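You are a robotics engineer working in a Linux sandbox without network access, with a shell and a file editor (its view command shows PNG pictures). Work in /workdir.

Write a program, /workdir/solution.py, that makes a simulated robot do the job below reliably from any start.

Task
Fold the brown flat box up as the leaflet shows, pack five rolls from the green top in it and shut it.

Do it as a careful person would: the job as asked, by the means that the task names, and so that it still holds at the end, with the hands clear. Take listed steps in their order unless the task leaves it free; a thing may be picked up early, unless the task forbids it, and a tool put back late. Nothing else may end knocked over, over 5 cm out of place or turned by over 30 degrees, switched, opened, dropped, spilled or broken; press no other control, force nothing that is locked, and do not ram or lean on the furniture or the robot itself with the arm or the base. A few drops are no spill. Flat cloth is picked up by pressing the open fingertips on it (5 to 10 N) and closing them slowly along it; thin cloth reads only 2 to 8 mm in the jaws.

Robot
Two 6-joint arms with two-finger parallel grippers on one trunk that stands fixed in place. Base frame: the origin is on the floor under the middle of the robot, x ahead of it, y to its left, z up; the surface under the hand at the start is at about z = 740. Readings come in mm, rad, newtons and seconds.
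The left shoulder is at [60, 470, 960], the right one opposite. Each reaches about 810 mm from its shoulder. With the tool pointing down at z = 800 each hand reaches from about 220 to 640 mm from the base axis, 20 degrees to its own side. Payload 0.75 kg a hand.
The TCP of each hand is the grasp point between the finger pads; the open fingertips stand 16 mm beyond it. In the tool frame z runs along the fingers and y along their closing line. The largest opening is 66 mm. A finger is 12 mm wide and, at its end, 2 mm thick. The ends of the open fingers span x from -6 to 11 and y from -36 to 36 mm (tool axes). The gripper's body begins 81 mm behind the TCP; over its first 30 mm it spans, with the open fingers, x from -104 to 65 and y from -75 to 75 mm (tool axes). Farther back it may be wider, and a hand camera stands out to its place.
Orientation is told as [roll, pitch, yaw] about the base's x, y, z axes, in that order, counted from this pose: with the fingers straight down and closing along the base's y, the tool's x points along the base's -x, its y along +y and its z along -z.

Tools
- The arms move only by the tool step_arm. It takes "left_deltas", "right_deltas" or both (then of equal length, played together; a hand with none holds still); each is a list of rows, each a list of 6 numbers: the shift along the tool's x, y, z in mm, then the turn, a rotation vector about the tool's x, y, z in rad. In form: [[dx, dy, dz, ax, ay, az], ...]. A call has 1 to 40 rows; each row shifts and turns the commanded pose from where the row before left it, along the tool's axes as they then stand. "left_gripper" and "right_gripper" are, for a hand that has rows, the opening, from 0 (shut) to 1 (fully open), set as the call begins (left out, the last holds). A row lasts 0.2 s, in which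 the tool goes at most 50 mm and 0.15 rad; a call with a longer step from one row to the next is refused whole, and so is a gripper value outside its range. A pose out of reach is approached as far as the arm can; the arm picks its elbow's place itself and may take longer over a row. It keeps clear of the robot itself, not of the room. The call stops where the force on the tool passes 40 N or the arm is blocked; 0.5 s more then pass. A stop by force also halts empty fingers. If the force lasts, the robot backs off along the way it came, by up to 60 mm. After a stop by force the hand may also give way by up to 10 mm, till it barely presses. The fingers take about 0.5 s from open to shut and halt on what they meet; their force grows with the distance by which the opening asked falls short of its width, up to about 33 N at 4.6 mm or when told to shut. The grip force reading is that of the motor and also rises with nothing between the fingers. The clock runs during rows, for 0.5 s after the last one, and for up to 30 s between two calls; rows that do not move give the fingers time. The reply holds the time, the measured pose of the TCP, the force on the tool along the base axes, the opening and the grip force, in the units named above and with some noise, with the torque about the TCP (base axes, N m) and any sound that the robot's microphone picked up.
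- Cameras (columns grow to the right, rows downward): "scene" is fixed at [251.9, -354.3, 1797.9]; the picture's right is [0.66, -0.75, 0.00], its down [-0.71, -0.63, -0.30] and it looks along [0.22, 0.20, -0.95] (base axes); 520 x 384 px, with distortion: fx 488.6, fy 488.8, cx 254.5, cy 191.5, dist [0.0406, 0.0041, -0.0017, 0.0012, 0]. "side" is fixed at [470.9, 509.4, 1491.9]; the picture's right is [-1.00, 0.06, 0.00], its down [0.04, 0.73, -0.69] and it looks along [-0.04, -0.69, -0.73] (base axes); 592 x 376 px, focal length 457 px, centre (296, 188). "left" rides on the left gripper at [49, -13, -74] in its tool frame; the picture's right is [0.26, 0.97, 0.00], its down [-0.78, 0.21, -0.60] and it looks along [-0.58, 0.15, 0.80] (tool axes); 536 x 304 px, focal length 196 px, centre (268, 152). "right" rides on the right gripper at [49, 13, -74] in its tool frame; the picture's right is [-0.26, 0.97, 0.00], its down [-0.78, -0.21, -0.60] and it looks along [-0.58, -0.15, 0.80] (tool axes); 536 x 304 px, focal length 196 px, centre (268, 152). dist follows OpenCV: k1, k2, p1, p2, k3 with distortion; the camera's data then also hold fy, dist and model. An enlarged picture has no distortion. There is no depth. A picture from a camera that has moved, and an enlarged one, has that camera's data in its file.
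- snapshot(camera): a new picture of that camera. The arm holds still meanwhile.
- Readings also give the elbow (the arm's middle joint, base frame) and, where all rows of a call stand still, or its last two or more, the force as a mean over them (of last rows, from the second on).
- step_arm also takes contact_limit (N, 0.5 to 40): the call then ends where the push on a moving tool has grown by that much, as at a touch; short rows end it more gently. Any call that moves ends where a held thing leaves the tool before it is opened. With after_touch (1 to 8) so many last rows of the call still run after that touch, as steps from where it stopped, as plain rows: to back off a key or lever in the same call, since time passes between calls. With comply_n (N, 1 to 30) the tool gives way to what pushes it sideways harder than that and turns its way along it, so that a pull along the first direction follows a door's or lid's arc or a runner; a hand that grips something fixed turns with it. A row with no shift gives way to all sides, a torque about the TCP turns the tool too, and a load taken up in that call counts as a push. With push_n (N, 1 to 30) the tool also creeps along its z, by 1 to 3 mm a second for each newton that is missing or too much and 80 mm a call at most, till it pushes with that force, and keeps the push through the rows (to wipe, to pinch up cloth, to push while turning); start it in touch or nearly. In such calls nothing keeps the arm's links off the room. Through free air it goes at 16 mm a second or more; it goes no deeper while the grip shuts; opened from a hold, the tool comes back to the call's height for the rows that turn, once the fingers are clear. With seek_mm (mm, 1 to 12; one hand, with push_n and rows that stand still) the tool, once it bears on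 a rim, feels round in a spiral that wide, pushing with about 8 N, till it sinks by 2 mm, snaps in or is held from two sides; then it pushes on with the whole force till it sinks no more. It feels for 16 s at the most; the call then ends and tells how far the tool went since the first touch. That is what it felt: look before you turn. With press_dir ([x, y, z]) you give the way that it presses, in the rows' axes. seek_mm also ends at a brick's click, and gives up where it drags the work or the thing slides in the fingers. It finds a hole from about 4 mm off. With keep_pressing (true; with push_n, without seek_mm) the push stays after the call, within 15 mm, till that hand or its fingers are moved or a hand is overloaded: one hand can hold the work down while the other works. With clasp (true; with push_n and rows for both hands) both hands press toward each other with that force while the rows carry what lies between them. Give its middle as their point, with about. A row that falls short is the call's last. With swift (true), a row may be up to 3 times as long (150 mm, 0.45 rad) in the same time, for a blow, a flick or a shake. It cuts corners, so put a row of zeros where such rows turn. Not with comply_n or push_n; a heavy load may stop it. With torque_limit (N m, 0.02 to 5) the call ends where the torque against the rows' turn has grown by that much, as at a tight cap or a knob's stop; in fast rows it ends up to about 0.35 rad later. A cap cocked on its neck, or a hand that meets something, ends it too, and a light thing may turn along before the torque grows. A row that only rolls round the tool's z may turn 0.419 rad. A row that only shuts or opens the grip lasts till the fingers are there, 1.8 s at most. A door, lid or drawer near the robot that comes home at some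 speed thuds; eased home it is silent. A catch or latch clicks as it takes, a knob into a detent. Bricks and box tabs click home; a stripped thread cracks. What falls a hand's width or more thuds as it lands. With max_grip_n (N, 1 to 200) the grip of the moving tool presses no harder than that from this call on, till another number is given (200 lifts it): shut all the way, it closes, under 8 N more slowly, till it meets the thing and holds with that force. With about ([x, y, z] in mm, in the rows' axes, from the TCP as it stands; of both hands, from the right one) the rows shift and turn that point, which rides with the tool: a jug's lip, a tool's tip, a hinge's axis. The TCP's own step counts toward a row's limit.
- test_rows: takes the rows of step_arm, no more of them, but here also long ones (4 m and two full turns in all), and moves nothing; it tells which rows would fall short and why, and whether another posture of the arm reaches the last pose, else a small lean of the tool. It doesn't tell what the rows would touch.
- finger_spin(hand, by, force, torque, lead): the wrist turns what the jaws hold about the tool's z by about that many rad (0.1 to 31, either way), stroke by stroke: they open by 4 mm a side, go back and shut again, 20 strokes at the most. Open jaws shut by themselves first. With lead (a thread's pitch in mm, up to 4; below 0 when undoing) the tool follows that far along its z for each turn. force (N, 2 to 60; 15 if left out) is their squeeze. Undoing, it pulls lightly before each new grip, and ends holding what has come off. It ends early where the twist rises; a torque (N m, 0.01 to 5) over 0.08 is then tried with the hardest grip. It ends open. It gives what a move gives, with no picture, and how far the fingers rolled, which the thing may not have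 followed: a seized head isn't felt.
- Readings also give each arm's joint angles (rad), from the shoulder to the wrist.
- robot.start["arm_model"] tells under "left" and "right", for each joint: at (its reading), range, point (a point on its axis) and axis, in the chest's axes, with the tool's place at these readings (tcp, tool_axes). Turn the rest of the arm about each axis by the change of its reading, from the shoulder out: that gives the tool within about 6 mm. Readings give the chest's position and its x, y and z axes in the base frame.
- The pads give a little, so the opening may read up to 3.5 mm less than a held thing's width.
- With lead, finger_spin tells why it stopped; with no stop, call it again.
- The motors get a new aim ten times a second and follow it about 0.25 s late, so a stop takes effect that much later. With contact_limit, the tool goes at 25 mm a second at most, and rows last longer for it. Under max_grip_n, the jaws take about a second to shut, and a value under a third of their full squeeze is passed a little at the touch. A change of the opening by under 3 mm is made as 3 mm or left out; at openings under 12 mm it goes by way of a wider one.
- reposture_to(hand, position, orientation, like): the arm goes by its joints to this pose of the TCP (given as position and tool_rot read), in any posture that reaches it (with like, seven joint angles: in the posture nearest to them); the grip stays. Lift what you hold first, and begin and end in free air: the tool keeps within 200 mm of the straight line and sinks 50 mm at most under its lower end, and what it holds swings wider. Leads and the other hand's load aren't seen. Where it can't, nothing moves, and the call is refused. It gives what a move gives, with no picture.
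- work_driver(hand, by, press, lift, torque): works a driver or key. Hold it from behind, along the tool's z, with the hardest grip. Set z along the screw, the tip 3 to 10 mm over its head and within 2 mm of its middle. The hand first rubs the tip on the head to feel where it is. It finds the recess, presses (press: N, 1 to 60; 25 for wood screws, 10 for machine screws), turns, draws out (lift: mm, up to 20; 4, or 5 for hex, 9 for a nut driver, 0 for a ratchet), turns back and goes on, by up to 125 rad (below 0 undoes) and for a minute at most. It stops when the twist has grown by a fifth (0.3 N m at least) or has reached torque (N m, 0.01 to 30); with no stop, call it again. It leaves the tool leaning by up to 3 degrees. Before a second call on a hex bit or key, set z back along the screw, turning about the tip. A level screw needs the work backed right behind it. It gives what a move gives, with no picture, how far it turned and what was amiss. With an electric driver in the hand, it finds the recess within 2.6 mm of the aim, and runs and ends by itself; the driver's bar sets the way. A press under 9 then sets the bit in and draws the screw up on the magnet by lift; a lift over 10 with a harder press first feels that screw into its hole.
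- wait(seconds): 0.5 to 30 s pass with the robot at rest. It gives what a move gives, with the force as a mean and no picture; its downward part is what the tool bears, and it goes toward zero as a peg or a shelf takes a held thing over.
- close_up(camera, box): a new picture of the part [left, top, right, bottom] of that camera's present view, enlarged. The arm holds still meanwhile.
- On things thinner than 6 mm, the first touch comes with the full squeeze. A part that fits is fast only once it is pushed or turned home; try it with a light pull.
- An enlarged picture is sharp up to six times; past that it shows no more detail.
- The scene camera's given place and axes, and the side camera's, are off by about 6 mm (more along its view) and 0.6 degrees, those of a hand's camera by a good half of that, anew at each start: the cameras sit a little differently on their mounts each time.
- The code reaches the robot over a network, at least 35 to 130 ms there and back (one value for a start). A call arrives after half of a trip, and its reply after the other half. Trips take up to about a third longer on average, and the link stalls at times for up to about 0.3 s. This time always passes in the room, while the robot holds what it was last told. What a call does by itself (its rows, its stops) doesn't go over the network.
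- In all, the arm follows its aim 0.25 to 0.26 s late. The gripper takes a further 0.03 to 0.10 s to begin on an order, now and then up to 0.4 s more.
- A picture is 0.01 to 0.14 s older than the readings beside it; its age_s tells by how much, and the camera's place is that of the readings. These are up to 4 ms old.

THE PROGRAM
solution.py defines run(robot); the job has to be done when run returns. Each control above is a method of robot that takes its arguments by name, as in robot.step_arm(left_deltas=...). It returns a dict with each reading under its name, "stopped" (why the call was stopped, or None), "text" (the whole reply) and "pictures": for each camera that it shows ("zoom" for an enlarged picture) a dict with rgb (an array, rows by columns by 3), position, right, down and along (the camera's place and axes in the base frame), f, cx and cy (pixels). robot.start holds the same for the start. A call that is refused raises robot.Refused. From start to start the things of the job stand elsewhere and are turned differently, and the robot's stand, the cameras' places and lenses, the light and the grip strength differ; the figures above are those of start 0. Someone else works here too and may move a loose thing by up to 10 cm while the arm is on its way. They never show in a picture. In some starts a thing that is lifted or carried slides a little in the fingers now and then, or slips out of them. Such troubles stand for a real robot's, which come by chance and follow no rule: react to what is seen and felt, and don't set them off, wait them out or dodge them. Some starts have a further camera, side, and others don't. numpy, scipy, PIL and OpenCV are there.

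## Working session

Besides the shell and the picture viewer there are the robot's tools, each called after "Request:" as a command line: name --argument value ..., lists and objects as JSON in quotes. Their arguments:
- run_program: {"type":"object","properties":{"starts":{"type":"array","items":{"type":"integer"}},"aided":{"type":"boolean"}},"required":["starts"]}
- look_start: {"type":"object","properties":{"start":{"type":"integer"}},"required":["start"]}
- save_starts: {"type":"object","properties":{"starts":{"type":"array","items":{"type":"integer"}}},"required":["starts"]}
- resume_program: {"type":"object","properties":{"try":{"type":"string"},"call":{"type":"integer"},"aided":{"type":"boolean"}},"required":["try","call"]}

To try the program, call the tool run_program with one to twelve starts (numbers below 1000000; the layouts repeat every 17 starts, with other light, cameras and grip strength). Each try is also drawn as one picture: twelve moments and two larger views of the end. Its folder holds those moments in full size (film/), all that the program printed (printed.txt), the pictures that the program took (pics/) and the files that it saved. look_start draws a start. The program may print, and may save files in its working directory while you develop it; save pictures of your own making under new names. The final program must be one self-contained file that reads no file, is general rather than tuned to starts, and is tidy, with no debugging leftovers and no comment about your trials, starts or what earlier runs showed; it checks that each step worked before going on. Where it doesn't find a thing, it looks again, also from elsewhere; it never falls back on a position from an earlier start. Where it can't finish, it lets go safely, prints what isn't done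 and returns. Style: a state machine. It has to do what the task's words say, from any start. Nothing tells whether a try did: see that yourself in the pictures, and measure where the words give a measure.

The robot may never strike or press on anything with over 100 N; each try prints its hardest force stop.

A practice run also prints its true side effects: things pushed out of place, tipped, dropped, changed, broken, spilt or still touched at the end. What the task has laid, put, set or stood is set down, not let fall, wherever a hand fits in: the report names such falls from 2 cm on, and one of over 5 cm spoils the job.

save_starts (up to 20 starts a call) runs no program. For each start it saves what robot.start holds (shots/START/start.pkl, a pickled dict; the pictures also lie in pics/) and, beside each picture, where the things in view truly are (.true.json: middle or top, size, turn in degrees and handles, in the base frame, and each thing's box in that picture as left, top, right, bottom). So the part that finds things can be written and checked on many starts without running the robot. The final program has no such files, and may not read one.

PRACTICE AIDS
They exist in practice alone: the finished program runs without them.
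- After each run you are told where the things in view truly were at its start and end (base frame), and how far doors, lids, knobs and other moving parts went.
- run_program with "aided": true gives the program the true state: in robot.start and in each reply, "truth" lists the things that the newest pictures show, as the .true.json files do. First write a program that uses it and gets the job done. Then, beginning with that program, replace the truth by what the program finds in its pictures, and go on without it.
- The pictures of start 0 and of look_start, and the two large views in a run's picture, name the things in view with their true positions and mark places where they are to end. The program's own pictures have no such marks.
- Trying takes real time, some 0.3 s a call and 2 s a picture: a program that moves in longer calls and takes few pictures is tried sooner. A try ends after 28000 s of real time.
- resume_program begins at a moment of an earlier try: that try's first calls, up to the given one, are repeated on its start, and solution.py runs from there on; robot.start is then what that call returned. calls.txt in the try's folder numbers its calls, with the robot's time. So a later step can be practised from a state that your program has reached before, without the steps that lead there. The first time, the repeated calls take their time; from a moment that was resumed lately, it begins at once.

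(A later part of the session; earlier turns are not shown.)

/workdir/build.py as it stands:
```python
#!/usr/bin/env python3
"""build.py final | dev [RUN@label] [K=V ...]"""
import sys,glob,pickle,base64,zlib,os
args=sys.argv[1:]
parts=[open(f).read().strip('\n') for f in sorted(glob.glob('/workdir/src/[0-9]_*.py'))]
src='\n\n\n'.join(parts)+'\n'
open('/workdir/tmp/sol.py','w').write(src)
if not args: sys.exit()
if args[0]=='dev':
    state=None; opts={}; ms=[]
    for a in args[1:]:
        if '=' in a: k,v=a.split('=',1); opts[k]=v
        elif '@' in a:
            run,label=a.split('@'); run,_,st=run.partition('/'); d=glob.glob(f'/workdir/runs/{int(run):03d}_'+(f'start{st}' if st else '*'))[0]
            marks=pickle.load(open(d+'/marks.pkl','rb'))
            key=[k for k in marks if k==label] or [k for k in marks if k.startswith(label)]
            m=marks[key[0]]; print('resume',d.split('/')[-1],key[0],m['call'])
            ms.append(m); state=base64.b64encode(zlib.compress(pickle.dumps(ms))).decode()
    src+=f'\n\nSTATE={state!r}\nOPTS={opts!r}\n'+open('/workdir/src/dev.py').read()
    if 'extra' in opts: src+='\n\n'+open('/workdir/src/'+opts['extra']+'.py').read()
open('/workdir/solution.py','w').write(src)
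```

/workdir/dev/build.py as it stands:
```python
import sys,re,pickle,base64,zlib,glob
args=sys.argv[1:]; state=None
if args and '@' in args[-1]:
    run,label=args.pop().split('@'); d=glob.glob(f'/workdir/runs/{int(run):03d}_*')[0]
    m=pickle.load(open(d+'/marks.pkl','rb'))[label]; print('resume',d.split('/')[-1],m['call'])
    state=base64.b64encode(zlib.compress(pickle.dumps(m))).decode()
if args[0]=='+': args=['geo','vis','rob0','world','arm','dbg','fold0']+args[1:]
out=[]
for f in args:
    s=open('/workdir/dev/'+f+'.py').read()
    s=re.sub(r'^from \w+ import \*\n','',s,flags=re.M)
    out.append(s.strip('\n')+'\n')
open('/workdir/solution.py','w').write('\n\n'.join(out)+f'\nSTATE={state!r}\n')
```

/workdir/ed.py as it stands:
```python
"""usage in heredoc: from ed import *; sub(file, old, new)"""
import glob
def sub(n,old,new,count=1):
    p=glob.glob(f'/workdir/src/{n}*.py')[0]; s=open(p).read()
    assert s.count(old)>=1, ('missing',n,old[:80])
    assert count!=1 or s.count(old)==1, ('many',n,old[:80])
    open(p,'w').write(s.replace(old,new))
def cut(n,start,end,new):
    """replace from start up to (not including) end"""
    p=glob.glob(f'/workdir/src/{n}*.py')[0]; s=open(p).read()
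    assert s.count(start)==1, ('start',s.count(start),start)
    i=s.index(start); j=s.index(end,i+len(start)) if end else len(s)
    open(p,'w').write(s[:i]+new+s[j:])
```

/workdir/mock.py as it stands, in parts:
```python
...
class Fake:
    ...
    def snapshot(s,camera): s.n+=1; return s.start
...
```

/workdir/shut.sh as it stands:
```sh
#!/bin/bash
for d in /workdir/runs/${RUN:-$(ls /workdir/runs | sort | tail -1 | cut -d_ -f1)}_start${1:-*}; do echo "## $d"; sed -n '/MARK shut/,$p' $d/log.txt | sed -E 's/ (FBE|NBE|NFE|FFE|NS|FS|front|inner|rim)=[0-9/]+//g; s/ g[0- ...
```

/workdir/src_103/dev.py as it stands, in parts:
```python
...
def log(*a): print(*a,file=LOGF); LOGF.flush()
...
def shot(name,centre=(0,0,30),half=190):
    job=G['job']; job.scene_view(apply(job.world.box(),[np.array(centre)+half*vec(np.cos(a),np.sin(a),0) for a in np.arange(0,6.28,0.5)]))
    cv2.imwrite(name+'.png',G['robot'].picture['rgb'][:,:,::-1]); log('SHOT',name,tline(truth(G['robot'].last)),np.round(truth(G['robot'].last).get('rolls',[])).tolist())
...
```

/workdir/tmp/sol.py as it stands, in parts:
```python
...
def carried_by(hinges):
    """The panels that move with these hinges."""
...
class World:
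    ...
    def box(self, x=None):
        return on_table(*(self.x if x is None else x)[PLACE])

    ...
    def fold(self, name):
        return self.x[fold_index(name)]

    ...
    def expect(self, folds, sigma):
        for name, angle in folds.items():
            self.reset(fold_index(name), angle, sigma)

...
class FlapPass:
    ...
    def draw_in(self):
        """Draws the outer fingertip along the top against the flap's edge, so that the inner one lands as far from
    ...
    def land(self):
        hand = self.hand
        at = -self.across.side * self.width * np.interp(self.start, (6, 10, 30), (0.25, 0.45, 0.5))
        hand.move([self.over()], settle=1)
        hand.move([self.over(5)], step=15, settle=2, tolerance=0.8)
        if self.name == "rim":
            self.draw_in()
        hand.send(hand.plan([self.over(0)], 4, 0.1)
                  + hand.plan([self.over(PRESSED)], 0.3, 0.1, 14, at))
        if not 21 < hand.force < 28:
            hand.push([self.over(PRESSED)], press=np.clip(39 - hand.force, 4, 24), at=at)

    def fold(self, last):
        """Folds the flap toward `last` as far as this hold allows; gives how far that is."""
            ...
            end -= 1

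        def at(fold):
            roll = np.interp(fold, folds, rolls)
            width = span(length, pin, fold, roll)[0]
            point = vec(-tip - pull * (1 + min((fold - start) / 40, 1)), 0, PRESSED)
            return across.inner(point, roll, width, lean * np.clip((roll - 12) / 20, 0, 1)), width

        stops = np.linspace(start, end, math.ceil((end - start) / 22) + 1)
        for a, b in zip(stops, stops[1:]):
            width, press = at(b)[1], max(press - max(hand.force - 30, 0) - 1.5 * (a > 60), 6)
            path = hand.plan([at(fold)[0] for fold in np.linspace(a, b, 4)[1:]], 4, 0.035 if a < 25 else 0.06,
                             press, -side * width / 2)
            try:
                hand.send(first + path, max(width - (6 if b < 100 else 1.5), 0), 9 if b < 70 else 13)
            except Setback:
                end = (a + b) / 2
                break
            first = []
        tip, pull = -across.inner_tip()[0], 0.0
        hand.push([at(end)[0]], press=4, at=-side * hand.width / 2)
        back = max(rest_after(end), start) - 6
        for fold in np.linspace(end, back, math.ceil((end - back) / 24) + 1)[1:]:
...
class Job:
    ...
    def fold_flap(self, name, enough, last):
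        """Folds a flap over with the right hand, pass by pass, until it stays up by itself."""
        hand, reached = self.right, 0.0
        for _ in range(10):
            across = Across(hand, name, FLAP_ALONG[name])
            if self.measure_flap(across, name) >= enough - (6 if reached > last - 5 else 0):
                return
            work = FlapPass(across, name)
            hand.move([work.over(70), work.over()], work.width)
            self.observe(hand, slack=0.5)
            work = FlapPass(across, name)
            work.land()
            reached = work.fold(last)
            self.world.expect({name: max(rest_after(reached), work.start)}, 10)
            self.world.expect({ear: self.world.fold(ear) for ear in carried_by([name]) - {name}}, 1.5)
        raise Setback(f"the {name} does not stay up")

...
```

```bash
cd /workdir && python3 - <<'E'
from ed import *
sub(5,'''        if self.name == "rim":
            self.draw_in()
''','''        if self.name == "rim":
            self.draw_in()
            if self.start < 6:
                self.roll, at = -3.6, 0.0
''')
sub(6,'''self.world.expect({ear: self.world.fold(ear) for ear in carried_by([name]) - {name}}, 1.5)''','''self.world.expect({part: max(self.world.fold(part), 0) for part in carried_by([name]) - {name}}, 1.5)''')
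E
./build.py dev 107/182@lip. 107/173@lip. 107/178@lip. 107/170@lip. truth=0 setbacks=0 stop=back_ears
cat > lip.sh <<'E'
#!/bin/bash
for d in "$@"; do echo "== $d"; awk '/MARK lip\./{f=1} /MARK back_ears/{f=0} f' runs/$d*/log.txt | grep -E "${G:-draw_in|fold:}" | grep -vE "fold:[0-9]+ R[0-9]+ .* g0 .*NOPE" | awk '/draw_in/{k=0} {k++} k<=5' | sed -E 's/(FBE|NBE|NFE|FFE|FS|NS)=[-0-9]+ //g; s/^[0-9]+ [0-9]+s //; s/ box.*//' | cut -c1-120 | head -${N:-20}; done
E
chmod +x lip.sh
```

```text
resume 107_start182 lip.250 250
resume 107_start173 lip.250 250
resume 107_start178 lip.256 256
resume 107_start170 lip.262 262
```

Request:
resume_program --try "107_start182" --call 250 --aided true

```text
start 182: the program ran to its end; ended at 459 s after 50 calls; force stops 0; side effects: none; picture: runs/109_start182/film.png
truly, at the start (base frame, mm): brown flat box middle [404.0, -219.0, 741.0], turned 168.0 degrees; roll middle [339.0, 84.0, 750.0], turned -14.0 degrees; brown flat box inside top [404.0, -221.0, 743.0], turned 168.0 degrees; roll middle [298.0, -11.0, 750.0], turned -103.0 degrees; roll middle [433.0, 36.0, 750.0], turned 9.0 degrees; roll middle [454.0, 170.0, 750.0], turned 45.0 degrees; roll middle [556.0, 2.0, 750.0], turned 101.0 degrees; brown flat box inner wall middle [438.0, -55.0, 741.0], turned to -0.0 degrees (shut 90.0, open 0.0); brown flat box wall top middle [432.0, -84.0, 741.0], turned to -0.0 degrees (shut 90.0, open 0.0); brown flat box right side middle [274.0, -193.0, 741.0], turned to 0.0 degrees (shut 90.0, open 0.0); brown flat box front wall middle [426.0, -113.0, 741.0], turned to -0.0 degrees (shut 90.0, open 0.0); brown flat box right front ear middle [296.0, -87.0, 741.0], turned to -0.0 degrees (shut 90.0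, open 0.0); brown flat box back wall middle [383.0, -325.0, 741.0], turned to -0.0 degrees (shut 90.0, open 0.0); brown flat box right back ear middle [253.0, -298.0, 741.0], turned to 0.0 degrees (shut 90.0, open 0.0); brown flat box left side middle [535.0, -246.0, 741.0], turned to 0.0 degrees (shut 90.0, open 0.0); brown flat box left front ear middle [556.0, -141.0, 741.0], turned to -0.0 degrees (shut 90.0, open 0.0)
truly, at the end (base frame, mm): brown flat box middle [397.0, -281.0, 742.0], turned -175.0 degrees; roll middle [285.0, 209.0, 750.0], turned -10.0 degrees; brown flat box inside top [397.0, -282.0, 743.0], turned -175.0 degrees; roll middle [351.0, 209.0, 750.0], turned 16.0 degrees; roll middle [413.0, 220.0, 750.0], turned 124.0 degrees; roll middle [504.0, 211.0, 750.0], turned -50.0 degrees; roll middle [454.0, 170.0, 750.0], turned 45.0 degrees; brown flat box right front ear middle [273.0, -184.0, 767.0], turned to -0.1 degrees (shut 90.0, open 0.0); brown flat box right side middle [283.0, -291.0, 767.0], turned to 72.8 degrees (shut 90.0, open 0.0); brown flat box front wall middle [387.0, -173.0, 742.0], turned to -0.1 degrees (shut 90.0, open 0.0); brown flat box wall top middle [384.0, -143.0, 743.0], turned to 20.7 degrees (shut 90.0, open 0.0); brown flat box inner wall middle [382.0, -116.0, 753.0], turned to -0.6 degrees (shut 90.0, open 0.0); brown flat box left front ear middle [501.0, -163.0, 767.0], turned to -0.3 degrees (shut 90.0, open 0.0); brown flat box left side middle [511.0, -270.0, 767.0], turned to 73.5 degrees (shut 90.0, open 0.0); brown flat box right back ear middle [293.0, -398.0, 767.0], turned to -0.1 degrees (shut 90.0, open 0.0); brown flat box back wall middle [407.0, -389.0, 741.0], turned to 0.0 degrees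 (shut 90.0, open 0.0)
truly, parts that move: brown flat box inner wall turns from 90 (shut) to 0 (open) degrees: -0 at the start, -1.3 to 14.9 on the way, -0.6 at the end; brown flat box wall top turns from 90 (shut) to 0 (open) degrees: -0 at the start, -0.1 to 46.3 on the way, 20.7 at the end; brown flat box right side turns from 90 (shut) to 0 (open) degrees: 0 at the start, 0 to 138.2 on the way, 72.8 at the end; brown flat box front wall turns from 90 (shut) to 0 (open) degrees: -0 at the start, -0.2 to 0.4 on the way, -0.1 at the end; brown flat box right front ear turns from 90 (shut) to 0 (open) degrees: -0 at the start, -7.6 to -0 on the way, -0.1 at the end; brown flat box back wall turns from 90 (shut) to 0 (open) degrees: -0 at the start, -0 to 0.2 on the way, 0 at the end; brown flat box right back ear turns from 90 (shut) to 0 (open) degrees: 0 at the start, -7.6 to 0.2 on the way, -0.1 at the end; brown flat box left side turns from 90 (shut) to 0 (open) degrees: 0 at the start, 0 to 137.9 on the way, 73.5 at the end
```

```bash
cd /workdir && ./lip.sh 108
```

```text
== 108awk: fatal: cannot open file `runs/108*/log.txt' for reading: No such file or directory
```

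Request:
resume_program --try "107_start173" --call 250 --aided true

```text
start 173: the program ran to its end; ended at 466 s after 73 calls; force stops 0; side effects: none; picture: runs/110_start173/film.png
truly, at the start (base frame, mm): brown flat box middle [439.0, -175.0, 741.0], turned -178.0 degrees; roll middle [385.0, 89.0, 750.0], turned -90.0 degrees; brown flat box inside top [439.0, -176.0, 743.0], turned -178.0 degrees; roll middle [476.0, 84.0, 750.0], turned 18.0 degrees; roll middle [625.0, 83.0, 750.0], turned 81.0 degrees; roll middle [556.0, 180.0, 750.0], turned 83.0 degrees; roll middle [418.0, 168.0, 750.0], turned -23.0 degrees; brown flat box right front ear middle [303.0, -71.0, 741.0], turned to -0.0 degrees (shut 90.0, open 0.0); brown flat box right side middle [306.0, -179.0, 741.0], turned to 0.0 degrees (shut 90.0, open 0.0); brown flat box front wall middle [436.0, -66.0, 741.0], turned to -0.0 degrees (shut 90.0, open 0.0); brown flat box wall top middle [435.0, -37.0, 741.0], turned to -0.0 degrees (shut 90.0, open 0.0); brown flat box inner wall middle [434.0, -7.0, 741.0], turned to -0.0 degrees (shut 90.0, open 0.0); brown flat box right back ear middle [309.0, -286.0, 741.0], turned to 0.0 degrees (shut 90.0, open 0.0); brown flat box back wall middle [442.0, -283.0, 741.0], turned to -0.0 degrees (shut 90.0, open 0.0); brown flat box left front ear middle [568.0, -63.0, 741.0], turned to -0.0 degrees (shut 90.0, open 0.0); brown flat box left side middle [572.0, -171.0, 741.0], turned to 0.0 degrees (shut 90.0, open 0.0)
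truly, at the end (base frame, mm): brown flat box middle [412.0, -292.0, 742.0], turned -173.0 degrees; roll middle [334.0, 208.0, 750.0], turned -84.0 degrees; brown flat box inside top [413.0, -294.0, 743.0], turned -173.0 degrees; roll middle [470.0, 208.0, 750.0], turned 48.0 degrees; roll middle [394.0, 227.0, 750.0], turned 89.0 degrees; roll middle [348.0, 270.0, 750.0], turned 8.0 degrees; roll middle [556.0, 180.0, 750.0], turned 83.0 degrees; brown flat box right front ear middle [285.0, -199.0, 767.0], turned to -0.3 degrees (shut 90.0, open 0.0); brown flat box front wall middle [399.0, -184.0, 742.0], turned to -0.1 degrees (shut 90.0, open 0.0); brown flat box right side middle [298.0, -306.0, 767.0], turned to 71.6 degrees (shut 90.0, open 0.0); brown flat box wall top middle [395.0, -155.0, 743.0], turned to 22.4 degrees (shut 90.0, open 0.0); brown flat box inner wall middle [392.0, -128.0, 754.0], turned to -0.5 degrees (shut 90.0, open 0.0); brown flat box left front ear middle [512.0, -171.0, 767.0], turned to -0.6 degrees (shut 90.0, open 0.0); brown flat box left side middle [525.0, -278.0, 767.0], turned to 75.0 degrees (shut 90.0, open 0.0); brown flat box right back ear middle [312.0, -413.0, 767.0], turned to -0.3 degrees (shut 90.0, open 0.0); brown flat box back wall middle [426.0, -399.0, 741.0], turned to 0.0 degrees (shut 90.0, open 0.0)
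truly, parts that move: brown flat box right front ear turns from 90 (shut) to 0 (open) degrees: -0 at the start, -6.4 to -0 on the way, -0.3 at the end; brown flat box right side turns from 90 (shut) to 0 (open) degrees: 0 at the start, 0 to 137.8 on the way, 71.6 at the end; brown flat box front wall turns from 90 (shut) to 0 (open) degrees: -0 at the start, -0.2 to 0.3 on the way, -0.1 at the end; brown flat box wall top turns from 90 (shut) to 0 (open) degrees: -0 at the start, -0 to 50.4 on the way, 22.4 at the end; brown flat box inner wall turns from 90 (shut) to 0 (open) degrees: -0 at the start, -1.2 to 14.8 on the way, -0.5 at the end; brown flat box right back ear turns from 90 (shut) to 0 (open) degrees: 0 at the start, -6.3 to 0.1 on the way, -0.3 at the end; brown flat box back wall turns from 90 (shut) to 0 (open) degrees: -0 at the start, -0 to 2.8 on the way, 0 at the end; brown flat box left front ear turns from 90 (shut) to 0 (open) degrees: -0 at the start, -5 to 0.2 on the way, -0.6 at the end
```

```bash
cd /workdir && ls -d runs/* | tail -3; ./lip.sh $(ls runs | tail -2)
```

```text
runs/107_start186
runs/109_start182
runs/110_start173
== 109_start182
draw_in:1067 R9 tip -1,158,3 miss -1,3,0 w66 g0 F10,17,-1 |
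fold:1091 R1 tip -0,158,1 miss -0,3,2 w65 g6 F3,6,22 |
fold:1119 R12 tip -1,154,11 miss -1,2,2 w64 g9 F8,14,13 | inner=11 rim=11
fold:1119 R9 tip -2,145,18 miss -2,-2,1 w62 g8 F7,13,16 | inner=15 rim=23
fold:1119 R6 tip -2,138,24 miss -2,-2,1 w59 g8 F4,12,29 | inner=15 rim=38
draw_in:1067 R9 tip -0,156,3 miss -0,4,0 w65 g1 F11,15,-2 | inner=-1 rim=15
fold:1091 R1 tip 0,153,3 miss 0,1,2 w65 g7 F-4,-5,19 | rim=15
fold:1119 R10 tip -1,150,10 miss -1,2,2 w64 g7 F9,13,12 | inner=5 rim=26
fold:1119 R6 tip -1,142,16 miss -1,-1,1 w60 g7 F9,12,15 | inner=10 rim=35
fold:1119 R6 tip -1,136,22 miss -1,-2,1 w57 g7 F5,11,29 | inner=14 rim=46
== 110_start173
draw_in:1067 R9 tip -2,159,2 miss -2,3,-0 w66 g0 F10,16,-0 |
fold:1091 R1 tip -2,158,0 miss -2,3,1 w65 g6 F3,3,19 |
fold:1119 R12 tip -3,154,10 miss -3,1,1 w64 g7 F10,14,12 | inner=10 rim=11
fold:1119 R9 tip -4,146,18 miss -4,-1,0 w61 g6 F9,12,15 | inner=15 rim=23
fold:1119 R6 tip -5,138,20 miss -5,-3,-4 w51 g0 F2,9,26 | inner=-1 rim=5
draw_in:1067 R9 tip -1,157,3 miss -1,3,-0 w65 g1 F12,15,-1 | inner=-1 rim=5
fold:1091 R1 tip -1,157,0 miss -1,2,1 w64 g7 F9,11,20 | inner=-1 rim=5
fold:1119 R12 tip -2,153,10 miss -2,2,1 w63 g8 F10,13,14 | inner=8 rim=16
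fold:1119 R9 tip -3,144,17 miss -3,-2,0 w60 g5 F7,11,15 | inner=14 rim=27
fold:1119 R6 tip -3,138,22 miss -3,-2,-1 w56 g7 F5,10,26 | inner=14 rim=40
draw_in:1067 R9 tip -2,155,3 miss -2,2,0 w66 g0 F11,15,-2 | inner=-1 rim=15
fold:1091 R1 tip -1,153,2 miss -1,1,2 w66 g6 F1,-2,22 | rim=17
fold:1119 R10 tip -2,150,10 miss -2,2,1 w63 g7 F10,11,11 | inner=6 rim=28
fold:1119 R6 tip -2,143,15 miss -2,-0,0 w60 g2 F7,13,14 | inner=11 rim=38
fold:1119 R6 tip -2,136,20 miss -2,-1,-0 w56 g4 F5,10,27 | inner=13 rim=50
```

```bash
cd /workdir && python3 - <<'E'
from ed import *
sub(5,'''        stops = np.linspace(start, end, math.ceil((end - start) / 22) + 1)
''','''        stops = np.linspace(start, end, 2 if self.name == "rim" else math.ceil((end - start) / 22) + 1)
''')
sub(5,'''np.linspace(a, b, 4)[1:]], 4, 0.035 if a < 25 else 0.06,''','''np.linspace(a, b, 4)[1:]], 4, 0.035 if b < 47 else 0.06,''')
E
./build.py dev 107/182@lip. 107/173@lip. 107/178@lip. 107/170@lip. truth=0 setbacks=0 stop=back_ears >/dev/null
```

```text
(no output)
```

Request:
resume_program --try "107_start173" --call 250 --aided true

```text
start 173: the program ran to its end; ended at 457 s after 67 calls; force stops 0; side effects: none; picture: runs/111_start173/film.png
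truly, at the start (base frame, mm): brown flat box middle [439.0, -175.0, 741.0], turned -178.0 degrees; roll middle [385.0, 89.0, 750.0], turned -90.0 degrees; brown flat box inside top [439.0, -176.0, 743.0], turned -178.0 degrees; roll middle [476.0, 84.0, 750.0], turned 18.0 degrees; roll middle [625.0, 83.0, 750.0], turned 81.0 degrees; roll middle [556.0, 180.0, 750.0], turned 83.0 degrees; roll middle [418.0, 168.0, 750.0], turned -23.0 degrees; brown flat box right front ear middle [303.0, -71.0, 741.0], turned to -0.0 degrees (shut 90.0, open 0.0); brown flat box right side middle [306.0, -179.0, 741.0], turned to 0.0 degrees (shut 90.0, open 0.0); brown flat box front wall middle [436.0, -66.0, 741.0], turned to -0.0 degrees (shut 90.0, open 0.0); brown flat box wall top middle [435.0, -37.0, 741.0], turned to -0.0 degrees (shut 90.0, open 0.0); brown flat box inner wall middle [434.0, -7.0, 741.0], turned to -0.0 degrees (shut 90.0, open 0.0); brown flat box right back ear middle [309.0, -286.0, 741.0], turned to 0.0 degrees (shut 90.0, open 0.0); brown flat box back wall middle [442.0, -283.0, 741.0], turned to -0.0 degrees (shut 90.0, open 0.0); brown flat box left front ear middle [568.0, -63.0, 741.0], turned to -0.0 degrees (shut 90.0, open 0.0); brown flat box left side middle [572.0, -171.0, 741.0], turned to 0.0 degrees (shut 90.0, open 0.0)
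truly, at the end (base frame, mm): brown flat box middle [411.0, -289.0, 742.0], turned -174.0 degrees; roll middle [334.0, 208.0, 750.0], turned -84.0 degrees; brown flat box inside top [412.0, -291.0, 743.0], turned -174.0 degrees; roll middle [470.0, 208.0, 750.0], turned 48.0 degrees; roll middle [394.0, 227.0, 750.0], turned 89.0 degrees; roll middle [348.0, 270.0, 750.0], turned 8.0 degrees; roll middle [556.0, 180.0, 750.0], turned 83.0 degrees; brown flat box right front ear middle [285.0, -195.0, 767.0], turned to -0.4 degrees (shut 90.0, open 0.0); brown flat box front wall middle [400.0, -181.0, 742.0], turned to -0.1 degrees (shut 90.0, open 0.0); brown flat box right side middle [297.0, -301.0, 767.0], turned to 71.6 degrees (shut 90.0, open 0.0); brown flat box wall top middle [396.0, -152.0, 743.0], turned to 21.3 degrees (shut 90.0, open 0.0); brown flat box inner wall middle [394.0, -125.0, 754.0], turned to 1.8 degrees (shut 90.0, open 0.0); brown flat box left front ear middle [513.0, -170.0, 767.0], turned to -0.6 degrees (shut 90.0, open 0.0); brown flat box left side middle [524.0, -277.0, 767.0], turned to 74.9 degrees (shut 90.0, open 0.0); brown flat box right back ear middle [309.0, -408.0, 767.0], turned to -0.4 degrees (shut 90.0, open 0.0); brown flat box back wall middle [423.0, -397.0, 741.0], turned to 0.0 degrees (shut 90.0, open 0.0)
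truly, parts that move: brown flat box right front ear turns from 90 (shut) to 0 (open) degrees: -0 at the start, -0.4 to -0 on the way, -0.4 at the end; brown flat box right side turns from 90 (shut) to 0 (open) degrees: 0 at the start, 0 to 71.7 on the way, 71.6 at the end; brown flat box front wall turns from 90 (shut) to 0 (open) degrees: -0 at the start, -0.5 to 0.1 on the way, -0.1 at the end; brown flat box wall top turns from 90 (shut) to 0 (open) degrees: -0 at the start, -0 to 46.9 on the way, 21.3 at the end; brown flat box inner wall turns from 90 (shut) to 0 (open) degrees: -0 at the start, -1.4 to 15.6 on the way, 1.8 at the end; brown flat box right back ear turns from 90 (shut) to 0 (open) degrees: 0 at the start, -0.4 to 0 on the way, -0.4 at the end; brown flat box back wall turns from 90 (shut) to 0 (open) degrees: -0 at the start, -0 to -0 on the way, 0 at the end; brown flat box left front ear turns from 90 (shut) to 0 (open) degrees: -0 at the start, -0.7 to -0 on the way, -0.6 at the end
```

```bash
cd /workdir && ./lip.sh $(ls runs | tail -1)
```

```text
== 111_start173
draw_in:1067 R9 tip -2,159,2 miss -2,4,-0 w66 g0 F12,15,-2 |
fold:1091 R1 tip -2,159,0 miss -2,4,1 w65 g7 F3,5,17 |
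fold:1119 R17 tip -6,139,20 miss -6,-2,-3 w54 g0 F1,9,27 | inner=-1 rim=2
fold:1125 R1 tip -3,140,23 miss -3,-1,-1 w58 g0 F1,-1,9 | inner=-1 rim=2
fold:1129 R3 tip 2,149,19 miss 2,2,3 w65 g0 F-4,-3,-2 | inner=-1 rim=2
draw_in:1067 R9 tip -2,157,2 miss -2,2,-0 w65 g1 F11,15,-2 | inner=-1 rim=2
fold:1091 R1 tip -2,156,0 miss -2,2,1 w64 g7 F9,8,21 | inner=-1 rim=2
fold:1119 R17 tip -3,137,22 miss -3,-2,-1 w57 g7 F4,11,26 | inner=15 rim=36
fold:1125 R1 tip -1,134,22 miss -1,-3,-1 w54 g0 F2,1,5 | rim=16
fold:1129 R4 tip 2,144,19 miss 2,0,3 w64 g0 F-5,-2,-1 | rim=13
draw_in:1067 R9 tip -1,154,3 miss -1,2,-0 w64 g1 F11,15,-1 | rim=13
fold:1091 R1 tip -0,153,2 miss -0,0,2 w64 g7 F1,0,19 | inner=1 rim=14
fold:1119 R17 tip -3,134,21 miss -3,-2,-0 w55 g7 F5,11,27 | inner=16 rim=47
fold:1125 R1 tip -2,135,22 miss -2,0,0 w53 g0 F-3,-0,3 | inner=14 rim=46
fold:1125 R1 tip -3,134,22 miss -3,-0,0 w53 g0 F-7,1,7 | inner=13 rim=46
```

```bash
cd /workdir && python3 - <<'E'
from ed import *
sub(5,'''2 if self.name == "rim" else math.ceil((end - start) / 22) + 1)
''','''math.ceil((end - start) / 22) + 1)
''')
sub(5,'''0.035 if b < 47 else 0.06,''','''0.035 if a < 25 else 0.06,''')
sub(5,'''9 if b < 70 else 13)''','''9 if b < 70 and self.name != "rim" else 13)''')
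E
./build.py dev 107/182@lip. 107/173@lip. 107/178@lip. 107/170@lip. truth=0 setbacks=0 stop=back_ears >/dev/null
```

```text
(no output)
```

Request:
resume_program --try "107_start173" --call 250 --aided true

```text
start 173: the program ran to its end; ended at 466 s after 73 calls; force stops 0; side effects: none; picture: runs/112_start173/film.png
truly, at the start (base frame, mm): brown flat box middle [439.0, -175.0, 741.0], turned -178.0 degrees; roll middle [385.0, 89.0, 750.0], turned -90.0 degrees; brown flat box inside top [439.0, -176.0, 743.0], turned -178.0 degrees; roll middle [476.0, 84.0, 750.0], turned 18.0 degrees; roll middle [625.0, 83.0, 750.0], turned 81.0 degrees; roll middle [556.0, 180.0, 750.0], turned 83.0 degrees; roll middle [418.0, 168.0, 750.0], turned -23.0 degrees; brown flat box right front ear middle [303.0, -71.0, 741.0], turned to -0.0 degrees (shut 90.0, open 0.0); brown flat box right side middle [306.0, -179.0, 741.0], turned to 0.0 degrees (shut 90.0, open 0.0); brown flat box front wall middle [436.0, -66.0, 741.0], turned to -0.0 degrees (shut 90.0, open 0.0); brown flat box wall top middle [435.0, -37.0, 741.0], turned to -0.0 degrees (shut 90.0, open 0.0); brown flat box inner wall middle [434.0, -7.0, 741.0], turned to -0.0 degrees (shut 90.0, open 0.0); brown flat box right back ear middle [309.0, -286.0, 741.0], turned to 0.0 degrees (shut 90.0, open 0.0); brown flat box back wall middle [442.0, -283.0, 741.0], turned to -0.0 degrees (shut 90.0, open 0.0); brown flat box left front ear middle [568.0, -63.0, 741.0], turned to -0.0 degrees (shut 90.0, open 0.0); brown flat box left side middle [572.0, -171.0, 741.0], turned to 0.0 degrees (shut 90.0, open 0.0)
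truly, at the end (base frame, mm): brown flat box middle [416.0, -299.0, 742.0], turned -173.0 degrees; roll middle [334.0, 208.0, 750.0], turned -84.0 degrees; brown flat box inside top [416.0, -301.0, 743.0], turned -173.0 degrees; roll middle [470.0, 208.0, 750.0], turned 48.0 degrees; roll middle [394.0, 227.0, 750.0], turned 89.0 degrees; roll middle [348.0, 270.0, 750.0], turned 8.0 degrees; roll middle [556.0, 180.0, 750.0], turned 83.0 degrees; brown flat box right front ear middle [289.0, -206.0, 767.0], turned to -0.3 degrees (shut 90.0, open 0.0); brown flat box front wall middle [403.0, -192.0, 742.0], turned to -0.2 degrees (shut 90.0, open 0.0); brown flat box right side middle [301.0, -312.0, 767.0], turned to 71.6 degrees (shut 90.0, open 0.0); brown flat box wall top middle [400.0, -162.0, 743.0], turned to 19.9 degrees (shut 90.0, open 0.0); brown flat box inner wall middle [397.0, -135.0, 753.0], turned to 0.1 degrees (shut 90.0, open 0.0); brown flat box left front ear middle [516.0, -180.0, 767.0], turned to -0.6 degrees (shut 90.0, open 0.0); brown flat box left side middle [528.0, -286.0, 767.0], turned to 74.9 degrees (shut 90.0, open 0.0); brown flat box right back ear middle [314.0, -419.0, 767.0], turned to -0.3 degrees (shut 90.0, open 0.0); brown flat box back wall middle [428.0, -407.0, 742.0], turned to 0.0 degrees (shut 90.0, open 0.0)
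truly, parts that move: brown flat box right front ear turns from 90 (shut) to 0 (open) degrees: -0 at the start, -0.4 to -0 on the way, -0.3 at the end; brown flat box right side turns from 90 (shut) to 0 (open) degrees: 0 at the start, 0 to 71.7 on the way, 71.6 at the end; brown flat box front wall turns from 90 (shut) to 0 (open) degrees: -0 at the start, -0.3 to 0.1 on the way, -0.2 at the end; brown flat box wall top turns from 90 (shut) to 0 (open) degrees: -0 at the start, -0 to 47.7 on the way, 19.9 at the end; brown flat box inner wall turns from 90 (shut) to 0 (open) degrees: -0 at the start, -1.4 to 14.7 on the way, 0.1 at the end; brown flat box right back ear turns from 90 (shut) to 0 (open) degrees: 0 at the start, -0.4 to 0 on the way, -0.3 at the end; brown flat box back wall turns from 90 (shut) to 0 (open) degrees: -0 at the start, -0.1 to -0 on the way, 0 at the end; brown flat box left front ear turns from 90 (shut) to 0 (open) degrees: -0 at the start, -0.7 to -0 on the way, -0.6 at the end
```

```bash
cd /workdir && ./lip.sh $(ls runs | tail -1)
```

```text
== 112_start173
draw_in:1067 R9 tip -2,159,2 miss -2,4,-0 w66 g1 F10,15,-4 |
fold:1091 R1 tip -2,157,0 miss -2,2,1 w65 g7 F4,3,19 |
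fold:1119 R12 tip -4,153,10 miss -4,1,0 w62 g8 F8,13,13 | inner=10 rim=11
fold:1119 R9 tip -5,145,17 miss -5,-2,0 w61 g5 F6,11,16 | inner=15 rim=22
fold:1119 R6 tip -6,136,20 miss -6,-4,-4 w52 g0 F-0,8,28 | inner=-1 rim=4
draw_in:1067 R9 tip -1,158,3 miss -1,3,0 w65 g1 F11,15,-1 | inner=-1 rim=4
fold:1091 R1 tip -1,157,0 miss -1,2,1 w64 g7 F3,4,20 | inner=-1 rim=5
fold:1119 R12 tip -3,153,10 miss -3,1,1 w61 g7 F10,13,12 | inner=8 rim=16
fold:1119 R9 tip -3,144,17 miss -3,-2,0 w60 g4 F7,11,14 | inner=14 rim=26
fold:1119 R6 tip -4,137,21 miss -4,-2,-2 w56 g6 F5,12,25 | inner=14 rim=38
draw_in:1067 R9 tip -1,154,3 miss -1,1,-0 w66 g0 F12,14,-3 | inner=-1 rim=14
fold:1091 R1 tip -1,152,2 miss -1,-0,2 w66 g7 F-2,-6,21 | rim=16
fold:1119 R11 tip -2,147,9 miss -2,1,1 w62 g7 F11,13,10 | inner=6 rim=26
fold:1119 R6 tip -3,140,15 miss -3,-2,-0 w58 g3 F6,10,15 | inner=10 rim=36
fold:1119 R6 tip -3,133,20 miss -3,-3,-1 w55 g4 F4,11,27 | inner=13 rim=48
```

```bash
cd /workdir && python3 - <<'E'
from ed import *
sub(5,'''9 if b < 70 and self.name != "rim" else 13)''','''9 if b < 70 else 13)''')
E
for s in 175 178; do echo == $s; awk '/MARK lock\./{f=1} /SETBACK/{if(f)exit} f' runs/107_start$s/log.txt | sed -E 's/(FBE|NBE|NFE|FFE|FS|NS)=[-0-9]+ //g; s/^[0-9]+ [0-9]+s //' | cut -c1-200 | tail -22; done
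```

```text
== 175
=== MARK lock.492 real 381
press_tabs_home:1582 R8 tip 92,67,112 miss 4,1,12 w66 g0 F-15,-13,-1 | front=90 inner=110 rim=70 box 381 -81 0 UP 745 0 
494 SEE right press_tabs_home:1582 ok clash 0.02 0.1s box 382 -86 -0.6 err [ 0.8 -4.8 -0.6] rim=65/70 NBE=92/88
press_tabs_home:1583 R7 tip 92,79,71 miss 4,0,8 w13 g0 F3,2,4 | front=90 inner=110 rim=70 box 381 -82 0 UP 745 0 
press_tabs_home:1583 R1 tip 90,80,65 miss 2,1,2 w13 g0 F3,1,6 | front=90 inner=110 rim=70 box 382 -82 0 UP 746 0 
press_tabs_home:1583 R1 tip 89,82,74 miss 1,3,11 w13 g0 F14,13,-5 | front=90 inner=110 rim=70 box 382 -82 0 UP 746 0 
press_tabs_home:1583 R1 tip 91,81,70 miss 3,2,7 w13 g0 F-14,-13,1 | front=90 inner=110 rim=70 box 382 -82 0 UP 746 0 
press_tabs_home:1584 R8 tip 90,79,60 miss 2,-0,4 w13 g0 F-5,-2,11 | front=90 inner=110 rim=70 box 380 -82 0 UP 745 2 
press_tabs_home:1588 R7 tip 90,78,60 miss 2,-1,5 w13 g0 F3,7,21 | front=90 inner=110 rim=70 box 380 -82 0 UP 745 2 
work_walls:1604 L4 tip -44,79,16 miss -2,-3,-3 w9 g32 F-4,13,11 | front=90 inner=102 rim=78 box 380 -82 0 
work_walls:1604 L4 tip -44,80,16 miss -3,-4,-4 w11 g33 F-5,15,9 | front=90 inner=96 rim=85 box 380 -82 0 [heard: click, click]
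press_tabs_home:1592 R4 tip 87,69,49 miss -1,-10,-26 w13 g0 F6,2,-26 | front=90 inner=96 rim=84 box 383 -81 2 UP 744 2 
   stop; stopped in row 2 (right hand): the force on the tool passed its limit at 40 N (the readings are from after the stop); the commanded pose is now the measured one forces before ([-3.2, 9.1, 17.
press_tabs_home:1598 R3 tip 82,65,41 miss -6,45,-69 w13 g0 F-7,-8,-2 | front=90 inner=96 rim=84 box 383 -81 2 UP 743 1 [stopped: stopped in row 2 (right hand): the force on the tool passed its limit a
== 178
=== MARK lock.457 real 372
press_tabs_home:1582 R8 tip 93,68,118 miss 5,2,18 w66 g0 F-15,-14,-1 | front=90 inner=109 rim=71 box 378 -78 0 
459 SEE right press_tabs_home:1582 ok clash 0.01 0.2s box 377 -79 -0.3 err [-0.8 -0.5 -0.3] rim=66/71 NBE=83/88
press_tabs_home:1583 R8 tip 90,82,75 miss 2,3,12 w14 g0 F3,1,4 | front=90 inner=109 rim=71 box 377 -77 0 
press_tabs_home:1583 R1 tip 86,81,65 miss -2,2,2 w14 g0 F3,1,3 | front=90 inner=109 rim=71 box 377 -77 0 
press_tabs_home:1583 R1 tip 88,81,63 miss -0,2,-0 w14 g0 F-14,-14,2 | front=90 inner=109 rim=71 box 377 -77 0 
press_tabs_home:1583 R1 tip 90,79,74 miss 2,0,11 w14 g0 F-0,1,-6 | front=90 inner=109 rim=71 box 377 -77 0 
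press_tabs_home:1584 R8 tip 89,78,57 miss 1,-1,1 w14 g0 F-4,-3,9 | front=90 inner=109 rim=71 box 376 -77 0 
press_tabs_home:1588 R7 tip 89,77,57 miss 1,-2,2 w14 g0 F10,15,19 | front=90 inner=109 rim=71 box 376 -77 0 
work_walls:1604 L4 tip -38,79,16 miss -3,0,-4 w9 g33 F-6,16,12 | front=90 inner=102 rim=78 box 375 -76 -1 
work_walls:1604 L4 tip -39,80,15 miss -3,-1,-4 w11 g33 F-6,22,13 | front=90 inner=96 rim=84 box 376 -77 -1 [heard: click, click]
   stop; stopped in row 6 (right hand): the force on the tool passed its limit at 40 N (the readings are from after the stop); the commanded pose is now the measured one forces before ([-6.2, 22.4, 12
press_tabs_home:1595 R6 tip 90,54,58 miss -2,-11,-56 w14 g0 F9,8,2 | front=90 inner=96 rim=84 box 375 -79 0 UP 743 1 [stopped: stopped in row 6 (right hand): the force on the tool passed its limit at 
```

```bash
cd /workdir && grep -n -E "press_tabs_home:15(92|98)|stop;" runs/107_start175/log.txt | cut -c1-400 | sed -E 's/stopped in row.*measured one//' | head -4; cat > src/x1.py <<'E'
def experiment(job):
    R=G['robot']
    shot('a',(0,40,100),170)
    ims=[cv2.resize(cv2.imread('a.png'),(700,600))]
    for cam in ('left','right','side'):
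        try: ims.append(cv2.resize(R.snapshot(camera=cam)['pictures'][cam]['rgb'][:,:,::-1],(700,600 if cam=='left' else 400)))
        except Exception as e: ims.append(np.zeros((400,700,3),np.uint8))
    cv2.imwrite('b.png',np.clip(np.vstack([np.hstack(ims[:2]),np.hstack(ims[2:])])*1.4,0,255).astype(np.uint8))
E
./build.py dev 107/175@lock.492 truth=0 extra=x1
```

```text
142:   stop;  forces before ([1.0, 0.9, -0.5], [-16.8, -6.1, 27.1]) after [3.2, -0.1, 3.4] [-2.4, -1.7, 3.4]
163:   stop;  forces before ([0.5, -0.4, -0.5], [-16.3, -5.5, 29.9]) after [0.9, -0.4, 0.2] [1.9, 0.7, 6.5]
265:   stop;  forces before ([0.1, -0.5, 0.0], [12.7, 1.5, 10.6]) after [0.1, -0.3, -0.2] [-1.7, -2.0, 3.4]
317:   stop;  forces before ([0.7, -0.1, -0.2], [1.7, 11.0, 28.8]) after [0.5, -0.5, -0.3] [-0.3, 0.1, 0.7]
resume 107_start175 lock.492 492
```

```bash
cd /workdir && awk '/MARK lock\./{f=1} /SETBACK/{if(f)exit} f' runs/107_start175/log.txt | tail -4 | cut -c1-420 | sed -E 's/stopped in row.*measured one//; s/\|.*//' ; sed -n '135,143p;160,164p;262,266p;314,318p' runs/107_start175/log.txt | sed -E 's/stopped in row.*measured one//; s/(FBE|NBE|NFE|FFE)=[-0-9]+ //g' | cut -c1-150
```

```text
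502 801s work_walls:1604 L4 tip -44,80,16 miss -3,-4,-4 w11 g33 F-5,15,9 
503 803s press_tabs_home:1592 R4 tip 87,69,49 miss -1,-10,-26 w13 g0 F6,2,-26 
   stop;  forces before ([-3.2, 9.1, 17.2], [5.9, 1.7, -26.4]) after [1.2, -2.2, 1.8] [-7.2, -7.5, -1.8]
504 804s press_tabs_home:1598 R3 tip 82,65,41 miss -6,45,-69 w13 g0 F-7,-8,-2 
141 216s land:1058 R1 tip -132,0,5 miss -0,0,-0 w64 g0 F2,1,5 |  box 438 -303 19 
142 217s land:1058 R1 tip -132,-0,4 miss -1,-0,-1 w64 g0 F6,2,-5 |  box 438 -303 19 
143 218s land:1061 R4 tip -132,-1,2 miss -1,-1,2 w64 g0 F1,0,24 |  box 437 -303 19 
144 224s fold:1074 R1 tip -132,-1,2 miss -0,-1,2 w58 g8 F-1,1,23 |  box 435 -303 19 
145 228s fold:1102 R12 tip -128,-0,11 miss -1,-0,2 w57 g9 F-15,-1,24 | NS=20 box 438 -302 18 
146 230s fold:1102 R9 tip -121,0,18 miss 1,0,3 w56 g9 F-19,-0,26 | NS=36 box 440 -301 18 
147 233s fold:1102 R6 tip -114,0,24 miss 2,0,3 w54 g8 F-18,-1,27 | NS=54 box 442 -301 18 
   stop;  forces before ([1.0, 0.9, -0.5], [-16.8, -6.1, 27.1]) after [3.2, -0.1, 3.4] [-2.4, -1.7, 3.4]
148 234s fold:1108 R1 tip -113,0,23 miss 2,0,2 w50 g0 F-3,-1,3 | NS=24 box 446 -299 18 [stopped: stopped in row 1 (right hand): the held thing left th
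166 259s fold:1074 R1 tip -124,1,3 miss 2,1,2 w61 g9 F1,-1,23 | NS=24 box 444 -300 18 
167 262s fold:1102 R12 tip -121,0,11 miss -4,0,2 w58 g8 F-15,-1,28 | NS=45 box 444 -300 18 
168 264s fold:1102 R6 tip -115,1,18 miss -4,1,3 w53 g8 F-17,-0,30 | NS=66 box 444 -300 18 
   stop;  forces before ([0.5, -0.4, -0.5], [-16.3, -5.5, 29.9]) after [0.9, -0.4, 0.2] [1.9, 0.7, 6.5]
169 266s fold:1102 R6 tip -107,1,21 miss -3,1,2 w45 g0 F2,0,6 | NS=91 box 444 -300 18 [stopped: stopped in row 6 (right hand): the held thing left the
267 403s fold:1074 R1 tip 124,-44,3 miss -1,1,2 w61 g10 F-8,-1,23 | FS=27 NS=74 box 408 -251 0 
268 405s fold:1102 R8 tip 120,-45,11 miss 3,0,2 w55 g6 F13,4,9 | FS=47 NS=74 box 407 -251 0 
269 407s fold:1102 R6 tip 111,-46,16 miss 0,-1,1 w49 g3 F13,2,11 | FS=66 NS=74 box 402 -248 -2 
   stop;  forces before ([0.1, -0.5, 0.0], [12.7, 1.5, 10.6]) after [0.1, -0.3, -0.2] [-1.7, -2.0, 3.4]
270 409s fold:1102 R6 tip 105,-47,20 miss 1,-2,1 w43 g6 F-2,-2,3 | FS=76 NS=73 box 394 -247 -2 [stopped: stopped in row 6 (right hand): the held thing
318 476s fold:1102 R11 tip -3,154,12 miss -3,1,3 w64 g10 F6,13,16 | FS=74 inner=10 NS=73 rim=11 box 394 -247 1 
319 479s fold:1102 R9 tip -4,146,20 miss -4,-1,2 w62 g7 F5,11,15 | FS=74 inner=15 NS=73 rim=22 box 398 -251 2 
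320 481s fold:1102 R6 tip -3,139,25 miss -3,-1,2 w60 g8 F2,11,29 | FS=74 inner=15 NS=73 rim=38 box 399 -252 3 
   stop;  forces before ([0.7, -0.1, -0.2], [1.7, 11.0, 28.8]) after [0.5, -0.5, -0.3] [-0.3, 0.1, 0.7]
321 483s fold:1108 R1 tip -3,139,25 miss -3,-0,2 w55 g0 F-0,0,1 | FS=74 inner=-1 NS=73 rim=14 box 399 -254 3 [stopped: stopped in row 1 (right hand): 
```

Request:
resume_program --try "107_start175" --call 503 --aided true

```text
start 175: the program ran to its end; ended at 803 s after 5 calls; force stops 0; side effects: band box front is still touched; band box inner is still touched; picture: runs/113_start175/film.png
truly, at the start (base frame, mm): brown flat box middle [481.0, -305.0, 741.0], turned -163.0 degrees; roll middle [437.0, -16.0, 750.0], turned 14.0 degrees; brown flat box inside top [481.0, -306.0, 743.0], turned -163.0 degrees; roll middle [361.0, -34.0, 750.0], turned -86.0 degrees; roll middle [390.0, 119.0, 750.0], turned -11.0 degrees; roll middle [506.0, 76.0, 750.0], turned 55.0 degrees; roll middle [592.0, -81.0, 750.0], turned 110.0 degrees; brown flat box right side middle [353.0, -344.0, 741.0], turned to 0.0 degrees (shut 90.0, open 0.0); brown flat box back wall middle [512.0, -408.0, 741.0], turned to -0.0 degrees (shut 90.0, open 0.0); brown flat box right back ear middle [385.0, -446.0, 741.0], turned to 0.0 degrees (shut 90.0, open 0.0); brown flat box front wall middle [449.0, -201.0, 741.0], turned to -0.0 degrees (shut 90.0, open 0.0); brown flat box right front ear middle [322.0, -241.0, 741.0], turned to -0.0 degrees (shut 90.0, open 0.0); brown flat box wall top middle [440.0, -172.0, 741.0], turned to -0.0 degrees (shut 90.0, open 0.0); brown flat box lid middle [543.0, -506.0, 741.0], turned to 0.0 degrees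 (shut 90.0, open 0.0); brown flat box left side middle [608.0, -265.0, 741.0], turned to 0.0 degrees (shut 90.0, open 0.0); brown flat box right lid wing middle [426.0, -546.0, 741.0], turned to 0.0 degrees (shut 90.0, open 0.0)
truly, at the end (base frame, mm): brown flat box middle [383.0, -81.0, 745.0], turned -178.0 degrees; roll middle [284.0, 210.0, 750.0], turned -13.0 degrees; brown flat box inside top [383.0, -83.0, 746.0], turned -178.0 degrees; roll middle [352.0, 212.0, 750.0], turned 54.0 degrees; roll middle [417.0, 214.0, 750.0], turned 30.0 degrees; roll middle [481.0, 213.0, 750.0], turned -58.0 degrees; roll middle [549.0, 213.0, 750.0], turned 157.0 degrees; brown flat box right front ear middle [303.0, -6.0, 775.0], turned to 90.0 degrees (shut 90.0, open 0.0); brown flat box left front ear middle [458.0, -2.0, 775.0], turned to 90.0 degrees (shut 90.0, open 0.0); brown flat box inner wall middle [381.0, -7.0, 775.0], turned to 96.2 degrees (shut 90.0, open 0.0); brown flat box front wall middle [381.0, -1.0, 774.0], turned to 90.5 degrees (shut 90.0, open 0.0); brown flat box wall top middle [381.0, -5.0, 801.0], turned to 84.3 degrees (shut 90.0, open 0.0); brown flat box left side middle [490.0, -79.0, 771.0], turned to 89.0 degrees (shut 90.0, open 0.0); brown flat box right side middle [276.0, -85.0, 771.0], turned to 89.0 degrees (shut 90.0, open 0.0); brown flat box left back ear middle [463.0, -159.0, 769.0], turned to 88.2 degrees (shut 90.0, open 0.0); brown flat box back wall middle [386.0, -189.0, 741.0], turned to 2.2 degrees (shut 90.0, open 0.0)
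truly, parts that move: brown flat box right side turns from 90 (shut) to 0 (open) degrees: 0 at the start, 0 to 141.5 on the way, 89 at the end; brown flat box back wall turns from 90 (shut) to 0 (open) degrees: -0 at the start, -0.2 to 2.2 on the way, 2.2 at the end; brown flat box right back ear turns from 90 (shut) to 0 (open) degrees: 0 at the start, -14 to 170.9 on the way, 88.3 at the end; brown flat box front wall turns from 90 (shut) to 0 (open) degrees: -0 at the start, -0.2 to 90.6 on the way, 90.5 at the end; brown flat box right front ear turns from 90 (shut) to 0 (open) degrees: -0 at the start, -14 to 170.5 on the way, 90 at the end; brown flat box wall top turns from 90 (shut) to 0 (open) degrees: -0 at the start, -0.1 to 97.5 on the way, 84.3 at the end; brown flat box lid turns from 90 (shut) to 0 (open) degrees: 0 at the start, -0.2 to 0.1 on the way, -0.2 at the end; brown flat box left side turns from 90 (shut) to 0 (open) degrees: 0 at the start, 0 to 139.5 on the way, 89 at the end
```

```bash
cd /workdir && cp runs/$(ls runs | tail -1)/b.png tmp/m.png
```

```text
(no output)
```

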